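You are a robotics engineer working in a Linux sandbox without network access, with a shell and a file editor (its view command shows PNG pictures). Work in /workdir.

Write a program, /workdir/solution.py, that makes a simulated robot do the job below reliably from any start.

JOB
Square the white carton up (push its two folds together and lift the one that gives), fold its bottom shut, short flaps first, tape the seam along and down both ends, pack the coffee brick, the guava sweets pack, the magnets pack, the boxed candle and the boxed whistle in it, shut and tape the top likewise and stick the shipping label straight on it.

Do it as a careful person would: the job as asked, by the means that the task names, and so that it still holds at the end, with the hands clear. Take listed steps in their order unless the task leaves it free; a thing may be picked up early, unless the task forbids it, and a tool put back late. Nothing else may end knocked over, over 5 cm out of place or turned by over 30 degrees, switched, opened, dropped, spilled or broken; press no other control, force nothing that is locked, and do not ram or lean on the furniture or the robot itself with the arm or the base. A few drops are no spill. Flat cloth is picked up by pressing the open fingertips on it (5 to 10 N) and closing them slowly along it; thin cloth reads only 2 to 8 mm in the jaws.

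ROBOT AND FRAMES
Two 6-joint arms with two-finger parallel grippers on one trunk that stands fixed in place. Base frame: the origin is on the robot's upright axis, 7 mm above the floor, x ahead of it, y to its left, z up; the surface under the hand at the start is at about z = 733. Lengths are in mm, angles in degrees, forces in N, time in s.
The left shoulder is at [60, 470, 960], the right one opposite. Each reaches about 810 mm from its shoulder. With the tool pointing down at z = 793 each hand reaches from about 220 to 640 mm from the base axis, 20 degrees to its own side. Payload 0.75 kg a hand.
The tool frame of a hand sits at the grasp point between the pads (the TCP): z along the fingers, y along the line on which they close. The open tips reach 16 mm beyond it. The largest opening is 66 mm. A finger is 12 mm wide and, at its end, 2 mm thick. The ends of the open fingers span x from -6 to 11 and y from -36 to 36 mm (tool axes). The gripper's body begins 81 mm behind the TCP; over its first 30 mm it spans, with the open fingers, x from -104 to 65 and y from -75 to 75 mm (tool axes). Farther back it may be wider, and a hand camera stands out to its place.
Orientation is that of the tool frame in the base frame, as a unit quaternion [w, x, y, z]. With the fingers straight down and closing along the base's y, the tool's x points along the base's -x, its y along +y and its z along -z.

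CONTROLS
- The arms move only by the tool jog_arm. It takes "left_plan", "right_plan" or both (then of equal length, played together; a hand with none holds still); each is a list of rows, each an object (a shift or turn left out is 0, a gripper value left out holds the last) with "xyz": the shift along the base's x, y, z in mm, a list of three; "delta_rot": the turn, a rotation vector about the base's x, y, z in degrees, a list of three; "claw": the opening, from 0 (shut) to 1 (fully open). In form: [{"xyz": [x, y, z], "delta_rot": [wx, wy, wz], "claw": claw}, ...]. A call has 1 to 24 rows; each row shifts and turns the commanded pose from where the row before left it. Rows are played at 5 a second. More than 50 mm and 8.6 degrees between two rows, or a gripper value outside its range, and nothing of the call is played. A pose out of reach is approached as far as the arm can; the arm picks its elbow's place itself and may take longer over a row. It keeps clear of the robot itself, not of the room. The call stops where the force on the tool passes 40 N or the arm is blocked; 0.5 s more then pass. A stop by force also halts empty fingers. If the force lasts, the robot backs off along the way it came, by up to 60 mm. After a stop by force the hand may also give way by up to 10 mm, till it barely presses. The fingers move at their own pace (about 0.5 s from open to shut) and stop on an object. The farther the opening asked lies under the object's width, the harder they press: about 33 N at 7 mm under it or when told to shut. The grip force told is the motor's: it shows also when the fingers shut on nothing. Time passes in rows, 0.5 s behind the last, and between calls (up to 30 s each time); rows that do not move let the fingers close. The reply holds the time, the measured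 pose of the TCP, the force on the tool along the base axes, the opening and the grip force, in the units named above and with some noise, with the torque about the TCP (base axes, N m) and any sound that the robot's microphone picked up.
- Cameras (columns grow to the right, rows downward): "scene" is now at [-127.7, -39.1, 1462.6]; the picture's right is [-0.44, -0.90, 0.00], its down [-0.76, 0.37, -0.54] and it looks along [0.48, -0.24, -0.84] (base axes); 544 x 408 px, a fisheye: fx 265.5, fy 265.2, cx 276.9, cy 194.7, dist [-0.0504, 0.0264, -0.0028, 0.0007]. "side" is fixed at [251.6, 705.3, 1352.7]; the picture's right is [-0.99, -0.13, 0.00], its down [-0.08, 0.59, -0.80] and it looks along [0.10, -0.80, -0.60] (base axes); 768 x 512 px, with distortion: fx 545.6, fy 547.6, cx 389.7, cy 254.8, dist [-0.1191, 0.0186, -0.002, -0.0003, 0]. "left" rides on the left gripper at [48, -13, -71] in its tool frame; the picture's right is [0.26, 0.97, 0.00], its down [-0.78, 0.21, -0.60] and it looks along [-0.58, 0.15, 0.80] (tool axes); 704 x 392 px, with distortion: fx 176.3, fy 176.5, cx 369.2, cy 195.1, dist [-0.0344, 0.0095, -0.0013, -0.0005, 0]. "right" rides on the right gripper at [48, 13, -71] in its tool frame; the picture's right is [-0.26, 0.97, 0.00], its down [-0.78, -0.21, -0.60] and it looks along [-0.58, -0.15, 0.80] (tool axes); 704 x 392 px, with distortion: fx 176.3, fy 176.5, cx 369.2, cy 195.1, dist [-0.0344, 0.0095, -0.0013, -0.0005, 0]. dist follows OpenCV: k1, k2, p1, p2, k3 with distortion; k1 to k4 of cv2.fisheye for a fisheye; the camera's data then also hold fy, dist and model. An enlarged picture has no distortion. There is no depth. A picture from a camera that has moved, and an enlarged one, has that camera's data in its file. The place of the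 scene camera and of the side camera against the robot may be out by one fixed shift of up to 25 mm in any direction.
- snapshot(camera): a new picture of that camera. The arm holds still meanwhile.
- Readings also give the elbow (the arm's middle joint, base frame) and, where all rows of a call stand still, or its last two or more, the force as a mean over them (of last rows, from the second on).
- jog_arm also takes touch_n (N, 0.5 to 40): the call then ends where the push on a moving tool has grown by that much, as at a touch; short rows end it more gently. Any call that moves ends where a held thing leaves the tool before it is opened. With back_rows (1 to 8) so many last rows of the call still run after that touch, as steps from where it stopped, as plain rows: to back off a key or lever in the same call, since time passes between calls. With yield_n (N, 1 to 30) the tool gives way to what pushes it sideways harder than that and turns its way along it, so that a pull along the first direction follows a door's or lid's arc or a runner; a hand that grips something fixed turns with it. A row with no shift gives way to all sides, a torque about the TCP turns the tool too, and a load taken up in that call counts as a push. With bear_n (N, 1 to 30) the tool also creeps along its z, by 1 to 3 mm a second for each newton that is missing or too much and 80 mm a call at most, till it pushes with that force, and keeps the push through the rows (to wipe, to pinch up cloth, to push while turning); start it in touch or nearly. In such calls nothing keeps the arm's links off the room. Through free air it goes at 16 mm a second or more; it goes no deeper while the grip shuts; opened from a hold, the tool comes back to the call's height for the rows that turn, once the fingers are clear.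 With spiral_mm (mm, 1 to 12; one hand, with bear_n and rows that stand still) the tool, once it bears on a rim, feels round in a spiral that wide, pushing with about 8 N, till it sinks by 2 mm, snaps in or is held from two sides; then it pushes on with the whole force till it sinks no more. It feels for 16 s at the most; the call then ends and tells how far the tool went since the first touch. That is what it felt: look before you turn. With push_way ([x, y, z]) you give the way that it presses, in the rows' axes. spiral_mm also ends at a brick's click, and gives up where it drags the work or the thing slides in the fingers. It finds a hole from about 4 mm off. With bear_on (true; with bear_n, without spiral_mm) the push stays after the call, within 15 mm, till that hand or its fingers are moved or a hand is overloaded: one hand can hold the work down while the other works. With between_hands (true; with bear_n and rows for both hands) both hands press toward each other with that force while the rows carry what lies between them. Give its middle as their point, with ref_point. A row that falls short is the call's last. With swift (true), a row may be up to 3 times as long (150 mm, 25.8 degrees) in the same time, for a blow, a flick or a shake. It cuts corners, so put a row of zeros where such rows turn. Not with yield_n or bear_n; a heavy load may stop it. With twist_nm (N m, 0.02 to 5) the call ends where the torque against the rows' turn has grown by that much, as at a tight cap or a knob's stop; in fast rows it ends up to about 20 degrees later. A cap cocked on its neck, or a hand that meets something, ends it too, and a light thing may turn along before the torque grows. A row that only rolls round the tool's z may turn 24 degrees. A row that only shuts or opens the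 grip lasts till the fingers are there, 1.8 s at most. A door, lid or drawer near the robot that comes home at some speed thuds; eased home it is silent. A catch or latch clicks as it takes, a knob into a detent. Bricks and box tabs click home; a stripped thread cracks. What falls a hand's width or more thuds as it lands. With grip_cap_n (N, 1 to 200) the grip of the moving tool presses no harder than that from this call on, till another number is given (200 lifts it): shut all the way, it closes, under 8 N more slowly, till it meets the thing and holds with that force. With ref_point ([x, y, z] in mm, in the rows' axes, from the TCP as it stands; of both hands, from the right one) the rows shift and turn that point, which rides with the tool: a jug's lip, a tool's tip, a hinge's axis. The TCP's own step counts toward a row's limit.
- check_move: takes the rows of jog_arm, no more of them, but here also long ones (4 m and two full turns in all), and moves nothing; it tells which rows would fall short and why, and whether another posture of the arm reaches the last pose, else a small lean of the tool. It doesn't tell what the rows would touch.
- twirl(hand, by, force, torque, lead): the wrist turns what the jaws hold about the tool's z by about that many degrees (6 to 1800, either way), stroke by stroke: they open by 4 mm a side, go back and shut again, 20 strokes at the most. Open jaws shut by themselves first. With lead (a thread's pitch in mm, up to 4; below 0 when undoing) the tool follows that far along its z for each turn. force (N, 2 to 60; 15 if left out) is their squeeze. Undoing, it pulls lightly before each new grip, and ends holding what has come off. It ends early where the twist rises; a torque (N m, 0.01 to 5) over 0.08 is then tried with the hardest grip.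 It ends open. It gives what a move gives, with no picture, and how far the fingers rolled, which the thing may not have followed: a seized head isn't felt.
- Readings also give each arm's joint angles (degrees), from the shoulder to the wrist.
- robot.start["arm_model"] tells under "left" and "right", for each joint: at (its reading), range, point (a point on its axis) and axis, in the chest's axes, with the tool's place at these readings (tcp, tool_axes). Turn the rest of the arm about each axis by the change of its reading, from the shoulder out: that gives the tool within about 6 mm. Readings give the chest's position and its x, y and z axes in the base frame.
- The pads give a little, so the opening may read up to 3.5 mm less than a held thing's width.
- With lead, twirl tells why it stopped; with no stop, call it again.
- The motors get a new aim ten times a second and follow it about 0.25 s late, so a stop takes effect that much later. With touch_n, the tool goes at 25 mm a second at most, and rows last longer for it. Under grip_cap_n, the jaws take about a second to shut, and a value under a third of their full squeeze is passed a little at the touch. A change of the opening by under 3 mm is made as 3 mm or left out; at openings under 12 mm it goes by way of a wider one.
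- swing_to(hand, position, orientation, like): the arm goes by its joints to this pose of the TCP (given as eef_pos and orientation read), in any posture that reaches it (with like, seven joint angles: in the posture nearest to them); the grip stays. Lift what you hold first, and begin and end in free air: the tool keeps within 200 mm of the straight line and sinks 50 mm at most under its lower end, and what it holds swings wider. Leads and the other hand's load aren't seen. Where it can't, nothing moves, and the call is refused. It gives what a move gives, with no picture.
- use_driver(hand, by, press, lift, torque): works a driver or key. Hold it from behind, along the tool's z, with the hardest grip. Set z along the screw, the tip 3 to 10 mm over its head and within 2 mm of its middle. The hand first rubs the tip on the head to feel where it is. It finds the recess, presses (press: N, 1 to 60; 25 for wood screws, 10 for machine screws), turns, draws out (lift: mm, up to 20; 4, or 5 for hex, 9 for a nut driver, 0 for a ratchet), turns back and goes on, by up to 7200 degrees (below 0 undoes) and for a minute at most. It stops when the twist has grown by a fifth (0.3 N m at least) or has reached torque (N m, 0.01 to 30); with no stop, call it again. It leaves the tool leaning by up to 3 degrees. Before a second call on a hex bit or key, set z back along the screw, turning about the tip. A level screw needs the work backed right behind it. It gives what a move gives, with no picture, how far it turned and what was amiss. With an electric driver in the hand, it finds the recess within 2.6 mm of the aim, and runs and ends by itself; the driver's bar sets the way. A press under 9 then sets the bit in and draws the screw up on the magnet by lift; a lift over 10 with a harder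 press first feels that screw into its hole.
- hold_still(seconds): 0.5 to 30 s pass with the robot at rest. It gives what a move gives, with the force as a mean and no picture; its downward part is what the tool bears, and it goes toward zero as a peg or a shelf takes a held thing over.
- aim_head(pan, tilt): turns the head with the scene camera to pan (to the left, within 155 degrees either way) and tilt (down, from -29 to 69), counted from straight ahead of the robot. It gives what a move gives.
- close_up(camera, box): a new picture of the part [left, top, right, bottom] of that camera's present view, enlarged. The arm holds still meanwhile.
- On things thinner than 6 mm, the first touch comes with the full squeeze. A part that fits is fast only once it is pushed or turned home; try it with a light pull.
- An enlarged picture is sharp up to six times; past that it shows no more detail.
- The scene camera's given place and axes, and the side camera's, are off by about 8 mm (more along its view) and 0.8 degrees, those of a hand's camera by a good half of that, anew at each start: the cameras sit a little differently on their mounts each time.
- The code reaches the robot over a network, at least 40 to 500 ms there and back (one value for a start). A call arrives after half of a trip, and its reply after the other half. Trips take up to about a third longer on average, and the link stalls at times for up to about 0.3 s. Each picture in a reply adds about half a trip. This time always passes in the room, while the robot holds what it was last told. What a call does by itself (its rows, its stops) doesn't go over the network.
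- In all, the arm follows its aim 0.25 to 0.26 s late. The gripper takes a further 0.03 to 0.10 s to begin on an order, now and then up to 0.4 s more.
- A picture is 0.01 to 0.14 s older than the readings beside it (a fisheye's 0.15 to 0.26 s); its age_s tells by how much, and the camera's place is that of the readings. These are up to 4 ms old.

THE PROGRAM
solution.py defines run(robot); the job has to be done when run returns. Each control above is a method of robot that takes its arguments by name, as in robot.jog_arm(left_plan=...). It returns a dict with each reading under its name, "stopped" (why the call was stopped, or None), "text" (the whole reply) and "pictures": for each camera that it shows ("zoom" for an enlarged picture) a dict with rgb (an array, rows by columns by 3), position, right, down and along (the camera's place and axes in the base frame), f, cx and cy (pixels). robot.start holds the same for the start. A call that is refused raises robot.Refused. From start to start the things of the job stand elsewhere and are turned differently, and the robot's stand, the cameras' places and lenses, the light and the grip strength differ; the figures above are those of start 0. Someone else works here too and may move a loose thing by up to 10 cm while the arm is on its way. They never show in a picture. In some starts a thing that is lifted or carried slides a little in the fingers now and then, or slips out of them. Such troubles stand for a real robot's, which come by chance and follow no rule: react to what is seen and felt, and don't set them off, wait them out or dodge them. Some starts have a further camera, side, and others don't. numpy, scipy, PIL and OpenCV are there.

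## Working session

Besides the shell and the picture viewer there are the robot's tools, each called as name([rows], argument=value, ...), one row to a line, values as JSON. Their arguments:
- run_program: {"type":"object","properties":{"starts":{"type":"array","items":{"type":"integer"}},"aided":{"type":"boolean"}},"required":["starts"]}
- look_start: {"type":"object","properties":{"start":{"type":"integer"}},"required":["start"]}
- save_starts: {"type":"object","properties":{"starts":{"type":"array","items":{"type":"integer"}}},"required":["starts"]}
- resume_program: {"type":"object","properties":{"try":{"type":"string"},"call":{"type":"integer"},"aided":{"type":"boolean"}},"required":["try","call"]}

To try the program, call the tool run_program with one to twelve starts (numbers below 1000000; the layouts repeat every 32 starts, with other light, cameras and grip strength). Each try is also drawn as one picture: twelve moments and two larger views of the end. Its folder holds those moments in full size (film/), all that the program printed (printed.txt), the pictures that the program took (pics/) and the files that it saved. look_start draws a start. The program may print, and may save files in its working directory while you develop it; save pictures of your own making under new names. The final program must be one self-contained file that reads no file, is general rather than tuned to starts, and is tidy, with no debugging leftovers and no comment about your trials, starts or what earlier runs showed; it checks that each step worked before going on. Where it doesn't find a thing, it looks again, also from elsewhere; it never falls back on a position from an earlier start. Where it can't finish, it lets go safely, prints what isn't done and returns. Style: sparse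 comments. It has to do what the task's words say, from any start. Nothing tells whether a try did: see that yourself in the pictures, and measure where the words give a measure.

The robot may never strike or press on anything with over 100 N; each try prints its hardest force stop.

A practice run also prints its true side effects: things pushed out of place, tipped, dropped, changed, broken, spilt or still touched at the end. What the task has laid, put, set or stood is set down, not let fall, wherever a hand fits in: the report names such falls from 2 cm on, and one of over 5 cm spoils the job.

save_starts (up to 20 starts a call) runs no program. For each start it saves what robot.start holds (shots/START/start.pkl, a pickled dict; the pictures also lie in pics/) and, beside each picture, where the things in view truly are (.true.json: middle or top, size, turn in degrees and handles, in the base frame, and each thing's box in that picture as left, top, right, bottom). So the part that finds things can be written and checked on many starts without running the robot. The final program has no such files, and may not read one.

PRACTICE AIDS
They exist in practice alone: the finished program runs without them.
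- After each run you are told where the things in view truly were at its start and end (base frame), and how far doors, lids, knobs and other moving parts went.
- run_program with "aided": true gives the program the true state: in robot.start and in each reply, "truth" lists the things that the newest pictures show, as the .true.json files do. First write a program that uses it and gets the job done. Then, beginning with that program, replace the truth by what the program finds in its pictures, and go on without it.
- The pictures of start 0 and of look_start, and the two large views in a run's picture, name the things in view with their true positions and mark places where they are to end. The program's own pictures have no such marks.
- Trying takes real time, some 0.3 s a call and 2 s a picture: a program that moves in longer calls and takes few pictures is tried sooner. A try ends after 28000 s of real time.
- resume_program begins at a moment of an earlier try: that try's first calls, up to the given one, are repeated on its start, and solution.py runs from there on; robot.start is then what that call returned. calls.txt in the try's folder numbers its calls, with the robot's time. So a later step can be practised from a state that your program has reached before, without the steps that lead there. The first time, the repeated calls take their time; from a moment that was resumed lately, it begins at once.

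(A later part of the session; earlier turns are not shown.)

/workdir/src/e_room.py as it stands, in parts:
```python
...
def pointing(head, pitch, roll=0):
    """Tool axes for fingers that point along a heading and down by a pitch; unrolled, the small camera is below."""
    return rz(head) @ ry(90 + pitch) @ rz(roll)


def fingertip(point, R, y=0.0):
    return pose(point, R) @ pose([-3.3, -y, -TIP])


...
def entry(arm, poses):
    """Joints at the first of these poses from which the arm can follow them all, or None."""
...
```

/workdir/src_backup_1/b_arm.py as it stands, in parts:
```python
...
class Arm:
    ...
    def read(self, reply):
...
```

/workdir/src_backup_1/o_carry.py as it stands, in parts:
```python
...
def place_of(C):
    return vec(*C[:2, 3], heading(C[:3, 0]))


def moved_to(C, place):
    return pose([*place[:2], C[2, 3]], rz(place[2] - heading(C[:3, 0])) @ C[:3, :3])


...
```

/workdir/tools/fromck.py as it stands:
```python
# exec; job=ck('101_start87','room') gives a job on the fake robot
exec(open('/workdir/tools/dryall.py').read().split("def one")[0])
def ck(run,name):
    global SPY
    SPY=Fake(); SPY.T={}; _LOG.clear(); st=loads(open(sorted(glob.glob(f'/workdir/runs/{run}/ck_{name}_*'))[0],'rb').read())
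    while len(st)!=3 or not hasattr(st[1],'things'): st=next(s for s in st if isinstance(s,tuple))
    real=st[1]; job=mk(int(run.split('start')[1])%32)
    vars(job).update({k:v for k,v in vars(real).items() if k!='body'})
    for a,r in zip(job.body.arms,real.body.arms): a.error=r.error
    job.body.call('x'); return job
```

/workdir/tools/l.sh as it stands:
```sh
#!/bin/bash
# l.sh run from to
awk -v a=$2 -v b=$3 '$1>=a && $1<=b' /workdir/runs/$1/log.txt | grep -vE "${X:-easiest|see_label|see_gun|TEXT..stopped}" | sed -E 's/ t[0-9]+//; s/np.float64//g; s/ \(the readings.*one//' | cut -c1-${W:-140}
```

```bash
cd /workdir && cat src/m_job.py src/l_places.py
```

```text
# ---------------------------------------------------------------- what is known of the work

CAMERAS = "scene", "left", "right"


class Job:
    def __init__(self, body, table):
        self.body, self.table = body, table
        self.top = self.carton = self.gun = self.gun_home = self.label = self.label_grip = self.carried = None
        self.skew, self.upper, self.lower = FLAT, np.zeros(4), np.zeros(4)
        self.things, self.packed, self.places = {}, {}, {}
        self.platform, self.leaflet, self.overview, self.missed = PLATFORM, [], [], []
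        self.tape_laid = self.label_laid = False

    @property
    def lid(self):
        """The frame of the shut upper face: x to the left end, y toward the robot."""
        return self.carton @ pose([0, 0, HALF_HEIGHT + BOARD / 2])

    @property
    def gun_held(self):
        return any(arm.load for arm in self.body.arms)

    def furniture(self):
        return [(pose([600, 0, self.table - 50]), vec(1200, 2000, 100)), self.platform, *ARM_BASES]

    def fixtures(self, *without):
        boxes = list(self.leaflet)
        if self.label is not None and "label" not in without:
            boxes.append((self.label @ pose([14, 0, -37]), vec(144, 120, 76)))
        if self.gun is not None and not self.gun_held and "tape gun" not in without:
            boxes += [(self.gun @ pose(middle), vec(*size)) for middle, size in GUN_BOXES]
        return boxes

    def room(self, *without):
        boxes = self.furniture() + self.fixtures(*without) + [box for name, box in self.things.items() if name not in without]
        if self.carton is not None and "carton" not in without:
            boxes += carton_boxes(self.carton, self.upper, self.lower, self.skew)
        return boxes

    def inland(self, points):
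        """How far these points lie within the table's edge."""
        return (self.top[1] / 2 - np.abs(apply(inv(self.top[0]), points)[..., :2])).min(-1)

    def fly(self, *goals, without=()):
        """Takes arms to (arm, joints or the poses to follow next, opening) through free air."""
        goals = [(arm, entry(arm, to) if isinstance(to, list) else to, width) for arm, to, width in goals]
        for arm, q, _ in goals:
            if q is None:
                raise Failed(f"the {arm.name} arm does not reach")
        if goals:
            self.overview = []
            travel(self.body, self.room(*without), *goals)

    def park(self, *arms):
        self.fly(*[(arm, PARKED, OPENING) for arm in arms or self.body.arms if joint_distance(arm.aim, PARKED) > 10 and not len(arm.held)])

    def peer(self):
        """Holds the free hands high over the table, from where their cameras see behind the carton."""
        with suppress(Failed):
            self.fly(*[(arm, [pose([460, 150 * arm.side, self.table + 330], pointing(-38 * arm.side, 80))], OPENING)
                       for arm in self.body.arms if not len(arm.held)])

    def look(self, camera, name=None, points=None):
        """A picture, enlarged around the points if they are far, with all that may hide the named thing in it."""
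        body = self.body
        wide = points is None or camera != "scene" and norm(points.mean(0) - getattr(body, camera).pose[:3, 3]) < 180
        picture = body.snapshot(camera) if wide else body.close_up(camera, points)
        picture.balanced = np.float32(picture.rgb * body.balance[camera])
        centres, radii = zip(*[arm_spheres(arm, arm.q, arm.width, bare=True) for arm in body.arms])
        picture.spheres = np.hstack(centres)[0], np.hstack(radii)
        picture.boxes = [(self.platform[0], self.platform[1] + 4)] + (self.room(name)[2:] if name else [])
        return picture

    def whole_table(self):
        self.overview = self.overview or [self.look("scene", None, part + self.table * Z) for part in TABLE_PARTS]
        return self.overview

    def likely(self, name, height, outlines, turns, pictures):
        plan = Plan(self.table + height, cell=4.0)
        alike = [box for other, box in self.things.items() if other != name and THINGS[other][1] in outlines]
        free = np.minimum(self.inland(plan.points) + 25, gaps(plan.points, 0, self.fixtures(name) + alike)) > 12
        return candidates(pictures, plan, outlines, turns, 3, free)

    def seek(self, name, span, refine, expected, guesses=None, hands=(), solids=None):
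        """What refine(pictures, pose) finds at the expected pose, or else at one of the guesses for the whole table.

        Given its solids, the thing is also sought as it might have fallen."""
        def closely(T, cameras, least=23, refine=refine, span=span):
            result = refine([self.look(camera, name, apply(T, span)) for camera in cameras], T)
            if sure(*result[-2:], least):
                yield result

        def widely(stance, cameras):
            stance()
            return self.whole_table() + [self.look(camera) for camera in cameras[1:]]

        def sightings():
            if expected is not None:
                yield from closely(expected, ["scene"] + [arm.name for arm in hands], 14)
            for stance, cameras in ((self.park, CAMERAS[:1]), (self.park, CAMERAS), (self.peer, CAMERAS)) if guesses else ():
                for T in guesses(widely(stance, cameras)) + [expected] * (expected is not None):
                    yield from closely(T, cameras)
            if guesses and solids:
                fallen = partial(fit_fallen, solids=solids, table=self.table, rests=self.room(name))
                for T in self.likely(name, 25, {solids[0].colour: circle(0, 0, 30)}, [0], widely(self.park, CAMERAS)):
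                    yield from closely(T, CAMERAS, refine=fallen, span=box_corners([2.2, 2.2, 0.6]) * span.max())

        fair = []
        for *state, found, seen in sightings():
            fair.append((found / seen, state))
            if found > 0.64 * seen:
                break
        if not fair:
            raise Failed(f"the {name} is not to be seen")
        return max(fair, key=lambda sighting: sighting[0])[1]

    def see_carton(self, *hands, anywhere=False, by=fit_carton):
        def refine(pictures, C):
            return by(pictures, C, *shape)

        def guesses(pictures):
            if self.carton is None:
                outline = {"white": rectangle((414, 270))}
                return [T @ pose(R=rx(-90)) for T in self.likely("carton", 7, outline, range(45, 136, 5), pictures)]
            C, *shape[:], _, _ = search_carton(pictures, self.carton, self.skew, self.upper, self.lower)
            return [C]

        if self.carton is not None:
            self.carton, self.skew, self.upper, self.lower = seated(self.table, self.carton, self.skew, self.upper, self.lower)
        shape = [self.skew, self.upper, self.lower]
        boxes = carton_boxes(np.eye(4), self.upper, self.lower, self.skew)
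        if anywhere or by is not fit_carton:
            boxes += carton_boxes(np.eye(4), skew=50 * anywhere)
        span = np.vstack([apply(T, box_corners(size + 50)) for T, size in boxes])
        self.carton, self.skew, self.upper, self.lower = self.seek("carton", span, refine, self.carton, anywhere and guesses, hands)
        return self.carton

    def see_gun(self, *hands, anywhere=False):
        def guesses(pictures):
            parts = {"red": rectangle((136, 40), (-88, -17)), "not wood": circle(36, 8, 64)}
            return [shifted(T, -32 * Z) for T in self.likely("tape gun", 32, parts, range(0, 360, 10), pictures)]

        def refine(pictures, T):
            if self.lies_flat(T):
                return fit_pose(pictures, levelled(T, self.table), GUN_SOLIDS, on_table(12, 6))
            return fit_pose(pictures, T, GUN_SOLIDS, [6] * 6)

        self.gun, = self.seek("tape gun", GUN_SPAN, refine, self.gun, anywhere and guesses, hands, GUN_SOLIDS)
        return self.gun

    def lies_flat(self, T, height=0):
        return norm(offset(T, levelled(T, self.table + height))) < 12

    def see_label(self, *hands, anywhere=False):
        def guesses(pictures):
            feeder = {"black": rectangle((200, 140))}
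            return [T @ pose([-20, 0, 37]) for T in self.likely("label", 38, feeder, range(-60, 61, 10), pictures)]

        refine = partial(fit_pose, solids=LABEL_SOLIDS, spread=on_table(14, 10))
        self.label, = self.seek("label", box_corners([220, 190, 0]), refine, self.label, anywhere and guesses, hands)
        return self.label

    def see_thing(self, name, *hands, anywhere=False):
        place, size = self.things.get(name, (None, vec(*THINGS[name][0])))
        solids = [block(size, THINGS[name][1], piece=12)]

        def refine(pictures, T):
            ground = levelled(T, self.table + 10 * self.over_carton(T))
            either = size[2] > size[1] + 5 or anywhere and size[1] > size[2] + 5
            sides = [pose(size[2] / 2 * Z), pose(size[1] / 2 * Z, rx(90))][:1 + either]
            fits = [fit_pose(pictures, ground @ pose(R=rz(turn)) @ side, solids, on_table(10, 14), inv(side))
                    for side in sides for turn in (0, -35, 35, 90)[:1 + 3 * anywhere]]
            if not self.lies_flat(T, size[2] / 2):
                fits.append(fit_pose(pictures, T, solids, [6] * 6))
            return max(fits, key=lambda fit: merit(fit) - fit[0][2, 3] / 6 + min(lowest([(fit[0], size)]), self.table - 5))

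        guesses = partial(self.likely, name, size[2] / 2, {solids[0].colour: rectangle(size + 20)}, range(0, 180, 15))
        if anywhere and place is not None and place[2, 2] < cos(12):  # one picture does not tell how a thing leans
            place = None
        T, = self.seek(name, box_corners([180, 180, 40]), refine, place, anywhere and guesses, hands, solids)
        self.things[name] = face_up(T, size)
        return self.things[name]

    def shows_colour(self, name, arm):
        """Whether a thing is where it was put, for places too dark and narrow to see its edges."""
        place, size = self.things[name]
        pictures = [self.look(camera, name, apply(place, box_corners(size + 80))) for camera in ("scene", arm.name)]
        shown, seen = colour_at(pictures, apply(place, Plan(size[2] / 2, -size[:2] / 2, size[:2] / 2).points), THINGS[name][1])
        return shown.sum() >= 0.08 * seen.sum()

    def over_carton(self, T, margin=0):
        extent = (207, np.inf, 135) if self.skew > 75 else (HALF_LENGTH, HALF_WIDTH, HALF_HEIGHT)
        return np.all(np.abs(apply(inv(self.carton), T[:3, 3])) + margin < extent)

    def see_held(self, name, arm, grip):
        """The grip that the hand truly has on a thing."""
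        size = self.things[name][1]
        askew = np.clip(3 * (arm.width - size[1]), 1.5, 14)
        refine = partial(fit_pose, solids=[block(size, THINGS[name][1], piece=12)], spread=(7, 1.5, 6, askew, 12, askew), pivot=grip)
        T, = self.seek(name, box_corners(size + 70), refine, arm.pose @ inv(grip), hands=[arm])
        return inv(T) @ arm.pose

    def see_held_gun(self, arm, grip, sags=(0,)):
        def refine(pictures, T):
            pivot = grip @ pose([3.5, 0, 6.6])
            slips = [pose(out * Z, ry(-sag)) for sag in sags for out in (0, 18)[:len(sags)]]
            return best_fit(fit_pose(pictures, T @ pivot @ slip @ inv(pivot), GUN_SOLIDS, (6, 6, 6, 3, 6, 4), pivot) for slip in slips)

        T, = self.seek("tape gun", GUN_SPAN, refine, arm.pose @ inv(grip))
        return inv(T) @ arm.pose

    def see_held_label(self):
        """Finds the grip on the label as it will be once that lies flat."""
        pinch, right, grip = pose(LABEL_PINCH), self.body.right, self.label_grip

        def refine(pictures, hanging):
            def model(x, droop=LABEL_DROOP):
                return [right.pose @ inv(grip) @ pinch @ pose(x[:3], rz(x[3]) @ ry(droop + x[4]) @ rx(x[5])) @ inv(pinch)]
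            x, found, seen = fit(pictures, LABEL_SOLIDS, model, (5, 10, 2, 8, 8, 2))
            return model(x * [1, 1, 0, 1, 0, 0], 0)[0], found, seen

        T, = self.seek("label", box_corners([170, 150, 70]) - 35 * Z, refine, right.pose @ inv(grip))
        self.label_grip = inv(T) @ right.pose
        return self.label_grip

    def see_stuck_label(self):
        """White on white, its edges are sure to show only where they cross the tape."""
        def refine(pictures, T):
            T, found, seen = fit_pose(pictures, T, [block(LABEL_SIZE, "white", piece=8)], on_table(10, 8))
            return T, found, seen / 2

        T, = self.seek("label", box_corners([220, 190, 0]), refine, self.lid @ pose(LABEL_SPOT + Z))
        return inv(self.lid) @ T

    def survey(self):
        wide = self.look("scene")
        self.platform = find_platform(self.whole_table())
        self.top = find_table(wide, self.table)
        self.leaflet = find_leaflet(wide, self.top[0])
        for see in self.sightings():
            see(anywhere=True)
        self.gun_home = self.gun

    def sightings(self):
        yield partial(self.see_carton, by=fit_flaps)
        if self.label_grip is None:
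            yield self.see_label
        if not self.gun_held:
            yield self.see_gun
        yield from [partial(self.see_thing, name) for name in THINGS if name not in self.packed]

    def look_round(self):
        """What is hidden is taken to lie where it was last seen."""
        for see in self.sightings():
            with suppress(Failed):
                see(anywhere=True)
            self.park()
# ---------------------------------------------------------------- where the work is done

TAPING_SHIFT = vec(6, -20, 0)


def patch(job, place, length, depth, middle=(0, 0)):
    """A box on the table, around or beside the carton's place (x, y, heading)."""
    return carton_pose(*place[:2], job.table + 15, place[2]) @ pose([*middle, 0]), vec(length, depth, 400)


def distance_between(box, boxes):
    T, size = box
    grid = [np.linspace(-s / 2, s / 2, int(s / 12) + 2) for s in size[:2]]
    return gaps(apply(T, list(itertools.product(*grid, [0]))), 0, boxes).min()


def squaring_area(job, place):
    """What the flat carton sweeps on its way to a place, and the room for the fingers at its folds."""
    return ([patch(job, at, 420, 274) for at in np.linspace(place_of(job.carton), place, 4)[1:-1]]
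            + [patch(job, place, 440, 294), patch(job, place, 540, 80, (-10, 0))])


def taping_area(job, place):
    return [patch(job, place, 250, 180), patch(job, place, 110, 80, (-175, 0))]


def choose_places(job):
    """The arms serve the carton only near these places; of them the ones with most room are taken."""
    fixtures = job.fixtures()

    def footing(place, length, depth):
        T, size = patch(job, place, length, depth)
        return min(job.inland(apply(T, box_corners(size))).min(), 0)

    def for_squaring(place):
        area = squaring_area(job, place)
        room = min(distance_between(box, area) for box in fixtures)
        moves = sum(distance_between(box, area) < 0 for box in job.things.values())
        return min(room, 8) + 2 * min(room, 0) + footing(place, 480, 40) - 3 * moves - distance_from(job.carton, place) / 25

    def for_work(place):
        room = min(distance_between(box, taping_area(job, place)) for box in fixtures)
        return min(room, 30) + min(room, 12) + footing(place, 220, 150) - abs(place[0] - 365) / 8 - abs(place[1] + 140) / 5

    def for_packing(place):
        room = min(distance_between(box, [patch(job, place, 250, 180)]) for box in fixtures)
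        return min(room, 60) + footing(place, 240, 200) - abs(place[0] - 335) / 5

    grid = itertools.product
    job.places = {
        "squaring": max([(least + more, y, head) for (least, head), more, y in
                         grid([(378, 74), (366, 78), (384, 82), (404, 86)], (0, 15, 30, 50), range(-160, 21, 20))], key=for_squaring),
        "work": max([(x, y, 108 + (y + 140) / 7) for x, y in grid(range(315, 396, 10), range(-170, -104, 10))], key=for_work),
        "packing": max([(x, 15 + (x - 335) * 0.6, 97) for x in range(315, 396, 10)], key=for_packing)}
```

```bash
cd /workdir && cat src/e_room.py; ls runs/128_start192 | head -50; grep -n "TROUBLE\|SLID\|plan" runs/128_start192/log.txt | cut -c1-220 | head -40
```

```text
# ---------------------------------------------------------------- shapes and free paths

FINGER = np.array([(3.3 - 3.3 * k + s * (2.5 + 13.5 * k), 1 + 15 * k, 14 - 64 * k, 2.2 + 8.3 * k)
                   for k in (0, 0.1, 0.22, 0.38, 0.56, 0.77, 1) for s in (-1, 1)] + [(-9, 17, -68, 12), (9, 17, -68, 12)])
PALM = np.array([(0, y, -90, 19) for y in (-62, -38, -13, 13, 38, 62)]
                + [(-12, 0, -115, 33), (-52, 0, -128, 18), (-89, 0, -119, 30), (0, 0, -160, 36), (0, 0, -200, 40)])
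LENS = np.array([(53, -13, -85, 13), (32, -8, -88, 9)])
PLATFORM = (pose([-70, 0, 803]), vec(500, 1400, 60))
ARM_BASES = [(pose([60, y, 873]), vec(180, 180, 80)) for y in (-470, 470)]


def arm_spheres(arm, q, width, bare=False):
    """Centres and radii of spheres that cover the arm, its hand and what it holds, for each row of joints."""
    _, elbow, _, wrist, T = arm.chain(np.atleast_2d(q))
    finger = FINGER + [0, width / 2, 0, 0]
    hand = np.vstack([finger, finger * [1, -1, 1, 1], PALM, LENS * [1, arm.side, 1, 1], Arm.held if bare else arm.held])
    links = np.r_[np.linspace(wrist, elbow, 8)[1:], np.linspace(elbow, arm.shoulder, 6)[1:4]].swapaxes(0, 1)
    centres = hand[:, :3] @ T[:, :3, :3].swapaxes(1, 2) + T[:, None, :3, 3]
    return np.hstack([centres, links]), np.r_[hand[:, 3], [38] * 4, [50] * 6]


def gaps(centres, radii, boxes):
    """Distance of each sphere from the nearest box (pose, size), as far as it matters."""
    points, least = centres.reshape(-1, 3), np.full(centres.size // 3, 110.0)
    for T, size in boxes:
        near = ((points - T[:3, 3]) ** 2) @ np.ones(3) < (norm(size) / 2 + 110) ** 2
        d = np.abs(T[:3, :3].T @ (points[near] - T[:3, 3]).T) - size[:, None] / 2
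        least[near] = np.minimum(least[near], norm(np.maximum(d, 0), axis=0) + np.minimum(d.max(0), 0))
    return least.reshape(centres.shape[:-1]) - radii


def lowest(boxes):
    return min(apply(T, box_corners(size))[:, 2].min() for T, size in boxes)


def gap_between(a, b):
    """The least distance of two sets of spheres, row by row."""
    squares = (a[0] ** 2).sum(2)[:, :, None] + (b[0] ** 2).sum(2)[:, None] - 2 * a[0] @ b[0].swapaxes(1, 2)
    return (np.sqrt(np.abs(squares)) - a[1][:, None] - b[1]).min((1, 2))


HALF_LENGTH, HALF_WIDTH, HALF_HEIGHT, FLAP, BOARD = 122.0, 87.0, 50.5, 86.5, 4.0


def hinge(k, end=1, skew=0):
    """Frame of a flap's hinge in the carton's (x along, z to the upper end): x out of the wall, z along the unfolded flap.

    Flaps 0 and 2 are the short ones. The carton is square at a skew of 0 and flat at 88."""
    if k % 2:
        wall = pose((2 - k) * (rz(-skew) @ vec(0, HALF_WIDTH - 2, 0) + 2 * Y), rz(90 * k))
    else:
        wall = pose((1 - k) * HALF_LENGTH * X, rz(90 * k - skew))
    return wall @ pose(R=rx(90 - 90 * end)) @ pose((HALF_HEIGHT if k % 2 else HALF_HEIGHT - BOARD) * Z)


def carton_boxes(C, upper=(0, 0, 0, 0), lower=(0, 0, 0, 0), skew=0):
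    boxes = []
    for k in range(4):
        span = 2 * (HALF_LENGTH if k % 2 else HALF_WIDTH)
        top = hinge(k, 1, skew)
        boxes.append((C @ top @ pose(-top[2, 3] * Z), vec(BOARD, span + BOARD, 2 * top[2, 3])))
        for end, folds in ((1, upper), (-1, lower)):
            boxes.append((C @ hinge(k, end, skew) @ pose(R=ry(-folds[k])) @ pose(FLAP / 2 * Z), vec(BOARD, span - 10, FLAP)))
    return boxes


def pointing(head, pitch, roll=0):
    """Tool axes for fingers that point along a heading and down by a pitch; unrolled, the small camera is below."""
    return rz(head) @ ry(90 + pitch) @ rz(roll)


def fingertip(point, R, y=0.0):
    return pose(point, R) @ pose([-3.3, -y, -TIP])


def backed(T, by):
    return T @ pose([0, 0, -by])


def from_above(T, height):
    return [shifted(T, height * Z), T]


def joint_distance(a, b):
    return norm((a - b) * vec(1.3, 1.3, 1.2, 0.8, 0.8, 0.7), axis=-1)


def free_path(arm, goal, boxes, other, width, margin):
    """Corners of a path by the joints that keeps clear of the boxes and of the other arm's spheres."""

    def clearance(q):
        spheres = arm_spheres(arm, q, width)
        return np.minimum(gaps(*spheres, boxes).min(1), gap_between(spheres, other) - 20)

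    def clear(a, b):
        line = np.array(joint_line(a, b, 2))
        needed = np.minimum(margin, np.min([c - 3 + joint_distance(line, end) for end, c in ends], 0))
        return all(np.all(clearance(line[::k]) > needed[::k]) for k in (8, 1))

    def near(q):
        if random.random() < 0.5:
            return q + random.normal(size=6) * vec(15, 12, 15, 30, 25, 30) + random.random() * (PARKED - q) * [0.5, 1, 1, 0, 0, 0]
        T = arm.forward(q)
        away = random.uniform(0, 130) * Z - random.uniform(0, 110) * T[:3, 2] + random.normal(size=3) * 12
        path = arm.track(between(T, shifted(T, away)), q)
        return q if path is None else path[-1]

    def straightened(path):
        corners = [path[0]]
        while len(path) > 1:
            path = path[next(i for i in range(len(path) - 1, 0, -1) if i == 1 or clear(path[0], path[i])):]
            corners.append(path[0])
        return np.array(corners)

    random = np.random.default_rng(0)
    ends = [(q, clearance(q)) for q in (arm.aim, goal)]
    if clear(arm.aim, goal):
        return [goal]
    trees, paths = ([[arm.aim]], [[goal]]), []
    for k in range(600):
        mine, theirs = trees[k % 2], trees[1 - k % 2]
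        path = mine[random.integers(len(mine))]
        q = near(path[-1])
        if arm.allows(q) and max(q[4] * np.sign(end[4]) for end, _ in ends) > 20 and clear(path[-1], q):
            mine.append(path + [q])
            nearest = sorted(theirs, key=lambda p: joint_distance(p[-1], q))[:3]
            paths += [straightened((mine[-1] + rest[::-1])[::1 - 2 * (k % 2)]) for rest in nearest if clear(q, rest[-1])][:1]
        if len(paths) > (7 if len(arm.held) else 1):
            break
    return list(min(paths, key=lambda p: joint_distance(p[1:], p[:-1]).sum())[1:]) if paths else None


def travel(body, boxes, *goals):
    """Takes arms to (arm, joints, opening) through free air, together where they do not meet."""
    for margin, order in itertools.product((25, 15, 8), (goals, goals[::-1])[:len(goals)]):
        at = {a: (a.aim, a.width) for a in body.arms}
        strokes = []
        for arm, goal, width in order:
            widest = max(arm.width, width or 0)
            corners = free_path(arm, goal, boxes, arm_spheres(body.other(arm), *at[body.other(arm)]), widest, margin)
            if corners is None:
                break
            rows = [q for a, b in zip([arm.aim] + corners, corners) for q in joint_line(a, b, 4.5 if arm.load else 6.5) + [b]]
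            late = np.linspace(-1, 2, len(rows)) > 0
            strokes.append(Stroke(arm, rows, None if width is None else np.where(late, width, arm.opening)))
            at[arm] = goal, widest
        else:
            break
    else:
        raise Failed("no free way for the " + " and ".join(g[0].name for g in goals) + " arm")
    flips = any(s.arm.aim[4] * q[4] < 0 for s in strokes for q in s.joints)
    if len(strokes) == 2 and not flips and all(
            gap_between(*[arm_spheres(s.arm, s.joints[min(i, len(s.joints) - 1)], OPENING) for s in strokes])[0] > 50
            for i in range(max(len(s.joints) for s in strokes))):
        body.play(*strokes)
        return
    for s in strokes:
        bends = [np.sign(q[4]) * (abs(q[4]) > 14 or q is s.joints[-1]) for q in s.joints]
        for bend, rows in itertools.groupby(range(len(bends)), bends.__getitem__):
            rows = list(rows)
            if bend * s.arm.aim[4] < 0:
                body.swing(s.arm, s.joints[rows[0]])
            if bend:
                body.play(Stroke(s.arm, [s.joints[i] for i in rows], None if s.widths is None else s.widths[rows]))


def entry(arm, poses):
    """Joints at the first of these poses from which the arm can follow them all, or None."""
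    path = [poses[0]] + through(poses)
    tracks = [np.array(t) for t in (arm.track(path, q) for q in arm.postures(poses[0])) if t is not None]

    def cost(t):
        return joint_distance(t[0], arm.aim) + 20 * max(0, np.abs(t[:, [3, 5]]).max() - 155)

    return min(tracks, key=cost)[0] if tracks else None


def ease(arm, joints, boxes, width, others=(), touching=()):
    """Scores a path: clear of boxes, the other arm's spheres, the joints' limits and the straight wrist.

    The fingertips may meet the `touching` boxes."""
    some = joints[np.unique(np.linspace(0, len(joints) - 1, 9).astype(int))]
    centres, radii = arm_spheres(arm, some, width)
    clear = min(15, gaps(centres, radii, boxes).min(), gaps(centres[:, radii > 8], radii[radii > 8], touching).min(),
                *[gap_between((centres, radii), other).min() - 5 for other in others])
    if gaps(centres, radii, [PLATFORM]).min() < 30:  # the robot keeps off its platform by the motors' readings
        clear = min(clear, gaps(*arm_spheres(arm, some - arm.error, width, bare=True), [PLATFORM]).min() - 5)
    read = joints - arm.error
    room = np.minimum(read - JOINT_MIN - [0, 0, 5, 0, 0, 0], JOINT_MAX - read).min()
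    straight = np.abs(joints[:, 4]).min()
    return (clear + 0.6 * min(room - 12, 0) + 3 * min(room - 2, 0) + 0.6 * min(straight - 22, 0)
            - 3 * (joints[0, 4] * arm.aim[4] < 0) - 0.01 * joint_distance(joints[0], arm.aim))


def ranked(arm, plan, choices, *surroundings, **more):
    """Score, arguments and first joints of each way to follow the poses that plan() gives, the easiest first."""
    found = []
    for choice in itertools.product(*choices):
        poses = plan(*choice)
        for q in arm.postures(poses[0]):
            joints = arm.track([poses[0]] + through(poses, 50, 12), q)
            if joints is not None:
                found.append((ease(arm, joints, *surroundings, **more), choice, q))
    return sorted(found, key=lambda f: -f[0])


def easiest(arm, plan, choices, *surroundings, enough=np.inf):
    """Of ways that are easy enough, the one with the smallest arguments is taken."""
    found = ranked(arm, plan, choices, *surroundings)
    if not found:
        raise Failed(f"the {arm.name} arm does not reach")
    score, choice, q = max(found, key=lambda way: (min(way[0], enough), -norm(way[1])))
    log("easiest", arm.name, choice, score, ii(q), worst(arm, arm.track(plan(*choice)[:1] + through(plan(*choice), 50, 12), q), *surroundings[:2]))
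    return choice, q
calls.txt
ck_fold1_167.pkl
ck_room_63.pkl
ck_square_109.pkl
ck_stand_125.pkl
ck_survey_44.pkl
film
film.png
kp_0031_calib.pkl
kp_0036_see_carton.pkl
kp_0037_see_label.pkl
kp_0038_see_gun.pkl
kp_0039_see_thing.pkl
kp_0040_see_thing.pkl
kp_0041_see_thing.pkl
kp_0042_see_thing.pkl
kp_0043_see_thing.pkl
kp_0047_see_thing.pkl
kp_0050_see_thing.pkl
kp_0056_see_held.pkl
kp_0062_see_thing.pkl
kp_0065_see_carton.pkl
kp_0072_see_carton.pkl
kp_0074_see_carton.pkl
kp_0099_see_carton.pkl
kp_0106_see_carton.pkl
kp_0108_see_carton.pkl
kp_0114_see_carton.pkl
kp_0124_see_carton.pkl
kp_0132_see_carton.pkl
kp_0140_see_carton.pkl
kp_0147_see_carton.pkl
kp_0157_see_carton.pkl
kp_0166_see_carton.pkl
kp_0168_see_gun.pkl
kp_0172_see_gun.pkl
kp_0192_see_held_gun.pkl
kp_0201_see_held_gun.pkl
kp_0214_see_carton.pkl
kp_0221_see_carton.pkl
kp_0226_see_held_gun.pkl
kp_0234_see_held_gun.pkl
kp_0257_see_carton.pkl
kp_0259_see_carton.pkl
kp_0299_see_label.pkl
kp_0301_see_thing.pkl
kp_0302_see_thing.pkl
kp_0303_see_thing.pkl
kp_0316_see_thing.pkl
kp_0317_see_thing.pkl
12:43 t66 plan {'squaring': (366, -100, 78), 'work': (365, -140, 108.0), 'packing': (335, 15.0, 97)}
14:44 t80 plan aside coffee br left (0, 0, 0, 0, 0) (257 197) (325 415)
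21:62 t108 plan left []
23:63 t113 plan slide [('left', 14, ((366, -100, 78), np.float64(136.0), 225, -10)), ('right', 14, ((366, -100, 78), np.float64(-136.0), 315, 10))]
64:221 t439 SLID (11 -21 2) 9.10
96:253 t515 TROUBLE the tape tore tape_seam:2729>lay_tape:2264
105:319 t562 TROUBLE the left arm does not reach tape_seam:2729>lay_tape:2222>press_seam:2172>fly:1344
114:341 t574 TROUBLE the left arm does not reach tape_seam:2729>lay_tape:2222>press_seam:2172>fly:1344
132:410 t684 TROUBLE the left arm does not reach tape_seam:2729>lay_tape:2222>press_seam:2172>fly:1344
141:435 t703 TROUBLE the left arm does not reach tape_seam:2729>lay_tape:2222>press_seam:2172>fly:1344
150:457 t715 TROUBLE the left arm does not reach tape_seam:2729>lay_tape:2222>press_seam:2172>fly:1344
159:479 t728 TROUBLE the left arm does not reach tape_seam:2729>lay_tape:2222>press_seam:2172>fly:1344
```

```bash
cd /workdir && W=200 X='zzzz' bash tools/l.sh 128_start192 200 345; sed -n 200,262p runs/128_start192/calls.txt | cut -c1-170
```

```text
201 see_held_gun 63/73 roller err (2 -1 -2) slid (4 2 -1 1 -1 -1) 21.80
207 deep 12.90 (-1 -1 2)
214 see_carton 86/111 at (364 -135 110) err (1 0 0 2) skew 5 (89 41 90 46) W88 B[89 89 44 46] T[0? 0? 0? 2?]
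221 see_carton 75/116 at (376 -161 110) err (-1 2 0 2) skew 4 (89 90 89 92) W88 B[90 90 90 90] T[0 0? 0? 2?]
221 SLID (11 -21 2) 9.10
222 aim (-161 0 -55) read (-161 0 -56) true (-162 -2 -54) F (0 -1 0) 12.50 (1 -2 -2)
226 see_held_gun 88/102 roller err (5 -1 -7) slid (-3 -4 5 -1 -1 -1) 12.50
227 aim (-138 0 -55) read (-140 0 -56) true (-138 5 -48) F (-3 -7 -7) 12.50 (1 -2 -2)
228 TEXT ['heard: rip, rip']
228 aim (-128 0 -22) read (-127 1 -24) true (-138 11 -23) F (-5 -1 -10) 14.40 (1 -2 -2)
229 TEXT ['heard: rip']
229 aim (-128 0 -8) read (-126 0 -10) true (-138 10 -10) F (-5 -1 -9) 14.40 (1 -2 -2)
231 aim (-106 0 26) read (-104 0 25) true (-102 13 31) F (-2 4 -5) 12.50 (1 -2 -2)
234 see_held_gun 80/102 roller err (5 -3 -6) slid (-4 -1 1 4 3 0) 12.50
235 aim (-106 0 12) read (-105 0 13) true (-101 -1 19) F (-1 0 -1) 12.50 (1 -2 -2)
236 TEXT ['heard: rip']
236 aim (-106 0 12) read (-106 4 6) true (-99 4 12) F (-2 0 4) 12.50 (1 -2 -2)
237 TEXT ['heard: rip, rip']
237 aim (-35 0 12) read (-38 4 5) true (-32 5 12) F (-4 4 -1) 12.50 (1 -2 -2)
238 TEXT ['heard: rip']
238 easiest left (130, 35, -40) 14.33 (40 49 45 55 79 -48) 
242 TEXT ['heard: snap']
243 TEXT ['heard: rip']
243 aim (120 0 12) read (122 4 5) true (127 4 11) F (-5 4 -2) 12.50 (1 2 0)
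245 aim (142 -5 -12) read (143 -4 -8) true (150 -3 -7) F (-4 3 -4) 12.50 (1 2 0)
246 aim (136 -5 -18) read (132 -5 -18) true (140 -6 -18) F (4 0 -2) 12.50 (1 2 0)
247 aim (133 -5 -18) read (130 -5 -20) true (139 -1 -19) F (4 -1 -2) 12.90 (1 2 0)
248 TEXT ['heard: rip']
248 aim (130 -5 -18) read (128 -4 -22) true (140 9 -23) F (6 -1 -2) 12.90 (1 2 0)
249 TEXT ['heard: rip']
249 aim (128 -5 -42) read (128 -4 -38) true (139 9 -41) F (5 -1 -2) 13.30 (1 2 0)
250 TEXT ['heard: rip']
250 aim (126 -5 -42) read (127 -4 -46) true (140 10 -48) F (11 -4 -5) 13.30 (1 2 0)
251 TEXT ['heard: snap']
251 aim (126 -5 -42) read (126 -3 -47) true (139 8 -46) F (13 -4 -6) 12.90 (9 0 4)
252 aim (161 -5 70) read (160 -5 67) true (170 6 75) F (0 1 -8) 12.90 (9 0 4)
253 TROUBLE the tape tore tape_seam:2729>lay_tape:2264
257 see_carton 47/61 at (387 -161 114) err (3 0 0 1) skew 4 (89 90 89 92) W88 B[90 90 90 90] T[0 0? 0? 1?]
259 see_carton 46/62 at (387 -161 114) err (3 0 0 1) skew 4 (89 90 89 92) W88 B[90 90 90 90] T[0 0? 0? 1?]
299 see_label 0/0! 0/34! 0/34! 0/34! 0/0! 0/34! 0/49! 0/34! 0/0! 0/37! 0/35! 0/35! 0/0! FAILED
301 see_thing 51/51 coffee br (1 -3 -0; 1.0) (55 36)
302 see_thing 50/51 guava swe (0 -1 -0; 0.1) (50 30)
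303 see_thing 44/48 boxed can (-1 -2 0; -1.8) (40 38)
316 see_thing 0/0! 0/0! 0/0! 0/9! 0/0! 30/36 boxed whi (1 -2 0; -2.1) (45 34)
317 see_thing 31/31 magnets p (-1 -1 0; 0.3) (50 24)
319 TROUBLE the left arm does not reach tape_seam:2729>lay_tape:2222>press_seam:2172>fly:1344
321 see_carton 69/89 at (385 -161 114) err (0 0 0 1) skew 5 (89 90 89 92) W88 B[90 90 90 90] T[0? 0? 0? 1?]
322 see_carton 67/88 at (385 -161 114) err (0 0 0 1) skew 5 (89 90 89 93) W88 B[90 90 90 90] T[0? 0? 0? 1?]
323 see_label 19/19 (-0 1 -1; -0.3)
324 see_thing 47/51 coffee br (0 -3 -0; 1.1) (55 36)
325 see_thing 50/51 guava swe (0 -2 -0; 0.1) (50 30)
326 see_thing 44/48 boxed can (-1 -2 0; -1.7) (40 38)
339 see_thing 0/0! 0/27! 0/0! 0/30! 0/0! 31/37 boxed whi (1 -2 -0; -1.8) (45 34)
340 see_thing 31/31 magnets p (-1 -1 0; 0.5) (50 24)
341 TROUBLE the left arm does not reach tape_seam:2729>lay_tape:2222>press_seam:2172>fly:1344
343 see_carton 67/88 at (385 -160 115) err (0 1 0 1) skew 5 (89 90 89 94) W88 B[90 90 90 90] T[0? 0? 0? 1?]
344 see_carton 68/88 at (385 -161 115) err (0 0 0 1) skew 5 (89 90 89 97) W88 B[90 90 90 90] T[0? 0? 0? 1?]
345 see_label 19/19 (-0 1 -1; -0.3)
200 402.6 s jog_arm
201 402.8 s close_up
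202 406.0 s jog_arm
203 407.0 s jog_arm
204 408.0 s jog_arm
205 409.5 s jog_arm
206 410.7 s jog_arm
207 412.3 s jog_arm
208 413.8 s jog_arm
209 415.6 s jog_arm
210 421.3 s jog_arm
211 423.7 s jog_arm
212 429.1 s jog_arm
213 430.5 s jog_arm
214 430.7 s close_up
215 431.8 s jog_arm
216 432.9 s jog_arm
217 435.1 s jog_arm
218 436.9 s jog_arm
219 438.9 s jog_arm
220 439.0 s close_up
221 439.2 s snapshot
222 443.4 s jog_arm
223 444.4 s jog_arm
224 445.4 s jog_arm
225 446.4 s jog_arm
226 446.5 s close_up
227 448.9 s jog_arm
228 452.7 s jog_arm
229 454.4 s jog_arm
230 459.8 s jog_arm
231 461.4 s jog_arm
232 462.4 s jog_arm
233 463.4 s jog_arm
234 463.5 s close_up
235 465.4 s jog_arm
236 466.9 s jog_arm
237 470.7 s jog_arm
238 472.3 s jog_arm
239 476.6 s jog_arm
240 478.7 s jog_arm
241 479.9 s jog_arm
242 485.3 s jog_arm
243 487.6 s jog_arm
244 493.0 s jog_arm
245 495.2 s jog_arm
246 497.2 s jog_arm
247 499.2 s jog_arm
248 501.2 s jog_arm
249 504.9 s jog_arm
250 505.9 s jog_arm
251 509.1 s jog_arm
252 513.3 s jog_arm
253 514.8 s jog_arm
254 516.4 s hold_still
255 517.8 s jog_arm
256 519.8 s jog_arm
257 519.9 s close_up
258 525.9 s jog_arm
259 526.0 s close_up
260 526.7 s close_up
261 526.9 s close_up
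262 527.0 s close_up
```

View /workdir/runs/128_start192/film.png

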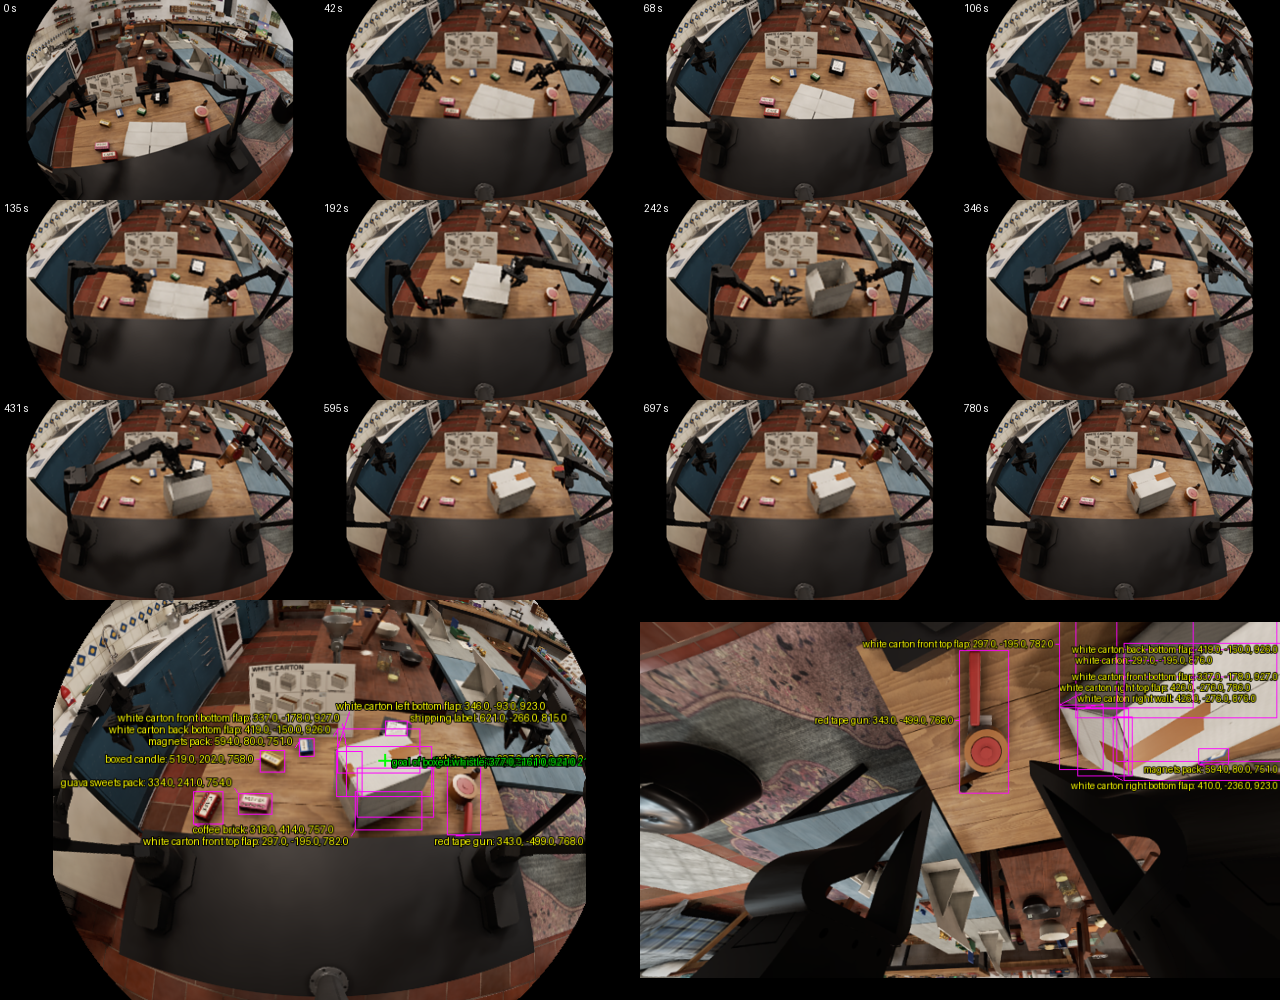

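```bash
cd /workdir && cat src/b_arm.py | sed -n 1,135p; cat > /tmp/a.py <<'E'
exec(open('/workdir/tools/fromck.py').read())
job=ck('128_start192','fold1')
left,right=job.body.arms
print(job.table, job.carton[:3,3], place_of(job.carton), job.upper, left.error)
for place in [(365,-140,108),(376,-161,110),(387,-161,114),(400,-175,114),(410,-190,114),(371,-200,108)]:
    lid=moved_to(job.lid,place)
    print(place)
    for pitch in (58,50,42,35):
        print('  ',pitch,[[int(entry(left,[lid@fingertip([x,0,z],pointing(180,pitch)) for z in zs]) is not None) for zs in ((95,0),(60,0),(0,0))] for x in (60,75,90)])
E
python3 /tmp/a.py
```

```text
# ---------------------------------------------------------------- arms

ELBOW = vec(59.55, 0, 300)
UPPER_ARM, FOREARM, HAND = norm(ELBOW), 300.0, 199.7
REACH = 594.0
JOINT_MIN = vec(-170, -100, 28, -171, -101, -171)
JOINT_MAX = vec(170, 69, 174, 171, 122, 171)
DEAD_BAND = vec(0.16, 0.97, 0.42, 0.12, 0.2, 0.15)
STIFFNESS = vec(2.5, 4.5, 4.0, 1.2, 1.5, 0.4)  # N m per degree
SAFE_BURDEN = 9.1
TIP = 16.0
OPENING = 66.0


class Arm:
    """Kinematics of one arm. Poses and joints are true ones; the motors read them `error` short."""

    held = np.zeros((0, 4))
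    opening = OPENING
    strain = rested = 0
    bends = (1, -1)

    def __init__(self, name, reply):
        self.name = name
        self.side = 1 if name == "left" else -1
        self.shoulder = vec(60, 470 * self.side, 960)
        self.error = np.zeros(6)
        self.mount = np.zeros(6)
        self.lean = np.zeros(6)
        self.load = None
        self.read(reply)
        self.command = self.forward(self.q + self.sag(self.q))
        self.aim = self.q

    def read(self, reply):
        w, x, y, z = reply[self.name + "_orientation"]
        self.read_pose = pose(reply[self.name + "_eef_pos"], Rotation.from_quat([x, y, z, w]).as_matrix())
        q = np.delete(reply[self.name + "_joint angles"], 2)
        J = self.jacobian(q)[:3]
        miss = self.read_pose[:3, 3] - self.forward(q)[:3, 3]
        self.read_q = q + J.T @ np.linalg.solve(J @ J.T + np.eye(3), miss)
        self.width = reply[self.name + "_gripper_width"]
        self.force = np.array(reply[self.name + "_force"])

    @property
    def q(self):
        return self.read_q + self.error

    @property
    def pose(self):
        return self.forward(self.q)

    @property
    def target(self):
        return self.forward(self.aim)

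    def chain(self, q):
        s, q = -self.side, np.transpose(q)
        waist = rz(s * q[0])
        elbow = self.shoulder + waist @ ry(q[1]) @ ELBOW
        forearm = waist @ ry(q[1] + q[2]) @ rz(s * q[3])
        wrist = elbow + FOREARM * forearm[..., 2]
        T = np.zeros(q.shape[1:] + (4, 4)) + np.eye(4)
        T[..., :3, :3] = forearm @ ry(q[4]) @ rz(s * q[5])
        T[..., :3, 3] = wrist + HAND * T[..., :3, 2]
        return waist, elbow, forearm, wrist, T

    def forward(self, q):
        return self.chain(q)[4]

    def jacobian(self, q):
        """Shift (mm) and turn (degrees) of the tool for one degree of each joint."""
        waist, elbow, forearm, wrist, T = self.chain(q)
        s = -self.side
        about = np.array([s * Z, waist[:, 1], waist[:, 1], s * forearm[:, 2], forearm[:, 1], s * T[:3, 2]])
        levers = T[:3, 3] - np.array([self.shoulder, self.shoulder, elbow, wrist, wrist, wrist])
        return np.c_[np.radians(np.cross(about, levers)), about].T

    def joints(self, poses, bend):
        """Joints for poses with the wrist bent one way, or None if one is out of reach."""
        s, T = -self.side, np.array(poses)
        w = T[:, :3, 3] - HAND * T[:, :3, 2] - self.shoulder
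        d = norm(w, axis=1)
        if d.max() > REACH:
            return None
        slope = acos(w[:, 2] / d)
        lift = acos((UPPER_ARM**2 + d * d - FOREARM**2) / (2 * UPPER_ARM * d))
        drop = acos((FOREARM**2 + d * d - UPPER_ARM**2) / (2 * FOREARM * d))
        shoulder = slope - lift - atan2(ELBOW[0], ELBOW[2])
        M = np.moveaxis(ry(-slope - drop) @ rz(-heading(w.T)) @ T[:, :3, :3], 0, 2)
        q = np.stack([s * heading(w.T), shoulder, slope + drop - shoulder, s * atan2(bend * M[1, 2], bend * M[0, 2]),
                      bend * acos(M[2, 2]), s * atan2(bend * M[2, 1], -bend * M[2, 0])], 1)
        return q if self.allows(q) else None

    def allows(self, q):
        return np.all((q - self.error > JOINT_MIN) & (q - self.error < JOINT_MAX))

    def postures(self, T):
        """A hand that holds something keeps the bend of its wrist."""
        bends = [np.sign(self.aim[4])] if len(self.held) else self.bends
        return [q[0] for q in (self.joints([T], bend) for bend in bends) if q is not None]

    def track(self, poses, q=None):
        """Joints along a path of poses, or None where the arm cannot follow it."""
        q = self.aim if q is None else q
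        path = self.joints(poses, np.sign(q[4]))
        if path is None or np.abs(np.diff(path, axis=0, prepend=[q])).max() > 40 or np.abs(path[:, 4]).min() < 6:
            return None
        return path

    def sag(self, q):
        """How far the joints have to be sent on to bear the arm's own weight."""
        waist, elbow, _, wrist, T = self.chain(q)
        out = np.diff([self.shoulder, elbow, wrist, T[:3, 3]], axis=0) @ waist[:, 0] / 300
        lift = self.jacobian(q)[2]
        return vec(0, out @ [-0.9, -0.8, -0.15], out @ [0, -0.35, -0.2], 0.125 * lift[3], 0.065 * lift[4],
                   -0.25 * self.side * T[2, 1])

    def give(self, q, force, point=(0, 0, 0)):
        """How far the joints yield to a force that acts at a point of the tool."""
        lever = self.forward(q)[:3, :3] @ point
        J = self.jacobian(q)
        return (np.degrees(J[:3]).T @ force + J[3:].T @ np.cross(lever, force)) / 1000 / STIFFNESS

    def burden(self, q):
        """The moment (N m) of the arm and its load about the shoulder."""
        return -STIFFNESS[1] * (self.sag(q) + self.give(q, self.load[0] * Z, self.load[1]))[1]

    def order(self, q, push):
        """The pose to command so that the joints come to q in spite of friction, load and push."""
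        strain = np.zeros(6)
        if self.load is not None:
            strain += self.give(q, self.load[0] * Z, self.load[1])
        if push is not None:
            strain += self.give(q, push[:3], push[3:])
743.0339464763545 [ 363.79 -135.16  880.03] [ 363.79 -135.16  109.57] [89.3  42.56 90.13 47.67] [-0.7   0.05 -0.51  1.34 -0.52  2.73]
(365, -140, 108)
   58 [[1, 1, 1], [1, 1, 1], [1, 1, 1]]
   50 [[1, 1, 1], [1, 1, 1], [1, 1, 1]]
   42 [[1, 1, 1], [1, 1, 1], [1, 1, 1]]
   35 [[1, 1, 1], [1, 1, 1], [1, 1, 1]]
(376, -161, 110)
   58 [[1, 1, 1], [1, 1, 1], [1, 1, 1]]
   50 [[1, 1, 1], [1, 1, 1], [1, 1, 1]]
   42 [[1, 1, 1], [1, 1, 1], [1, 1, 1]]
   35 [[1, 1, 1], [1, 1, 1], [1, 1, 1]]
(387, -161, 114)
   58 [[0, 1, 1], [1, 1, 1], [1, 1, 1]]
   50 [[1, 1, 1], [1, 1, 1], [1, 1, 1]]
   42 [[1, 1, 1], [1, 1, 1], [1, 1, 1]]
   35 [[1, 1, 1], [1, 1, 1], [1, 1, 1]]
(400, -175, 114)
   58 [[0, 0, 1], [0, 1, 1], [1, 1, 1]]
   50 [[1, 1, 1], [1, 1, 1], [1, 1, 1]]
   42 [[1, 1, 1], [1, 1, 1], [1, 1, 1]]
   35 [[1, 1, 1], [1, 1, 1], [1, 1, 1]]
(410, -190, 114)
   58 [[0, 0, 0], [0, 0, 1], [0, 1, 1]]
   50 [[0, 1, 1], [1, 1, 1], [1, 1, 1]]
   42 [[1, 1, 1], [1, 1, 1], [1, 1, 1]]
   35 [[1, 1, 1], [1, 1, 1], [1, 1, 1]]
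(371, -200, 108)
   58 [[0, 0, 1], [0, 0, 1], [0, 1, 1]]
   50 [[1, 1, 1], [1, 1, 1], [1, 1, 1]]
   42 [[1, 1, 1], [1, 1, 1], [1, 1, 1]]
   35 [[1, 1, 1], [1, 1, 1], [1, 1, 1]]
```

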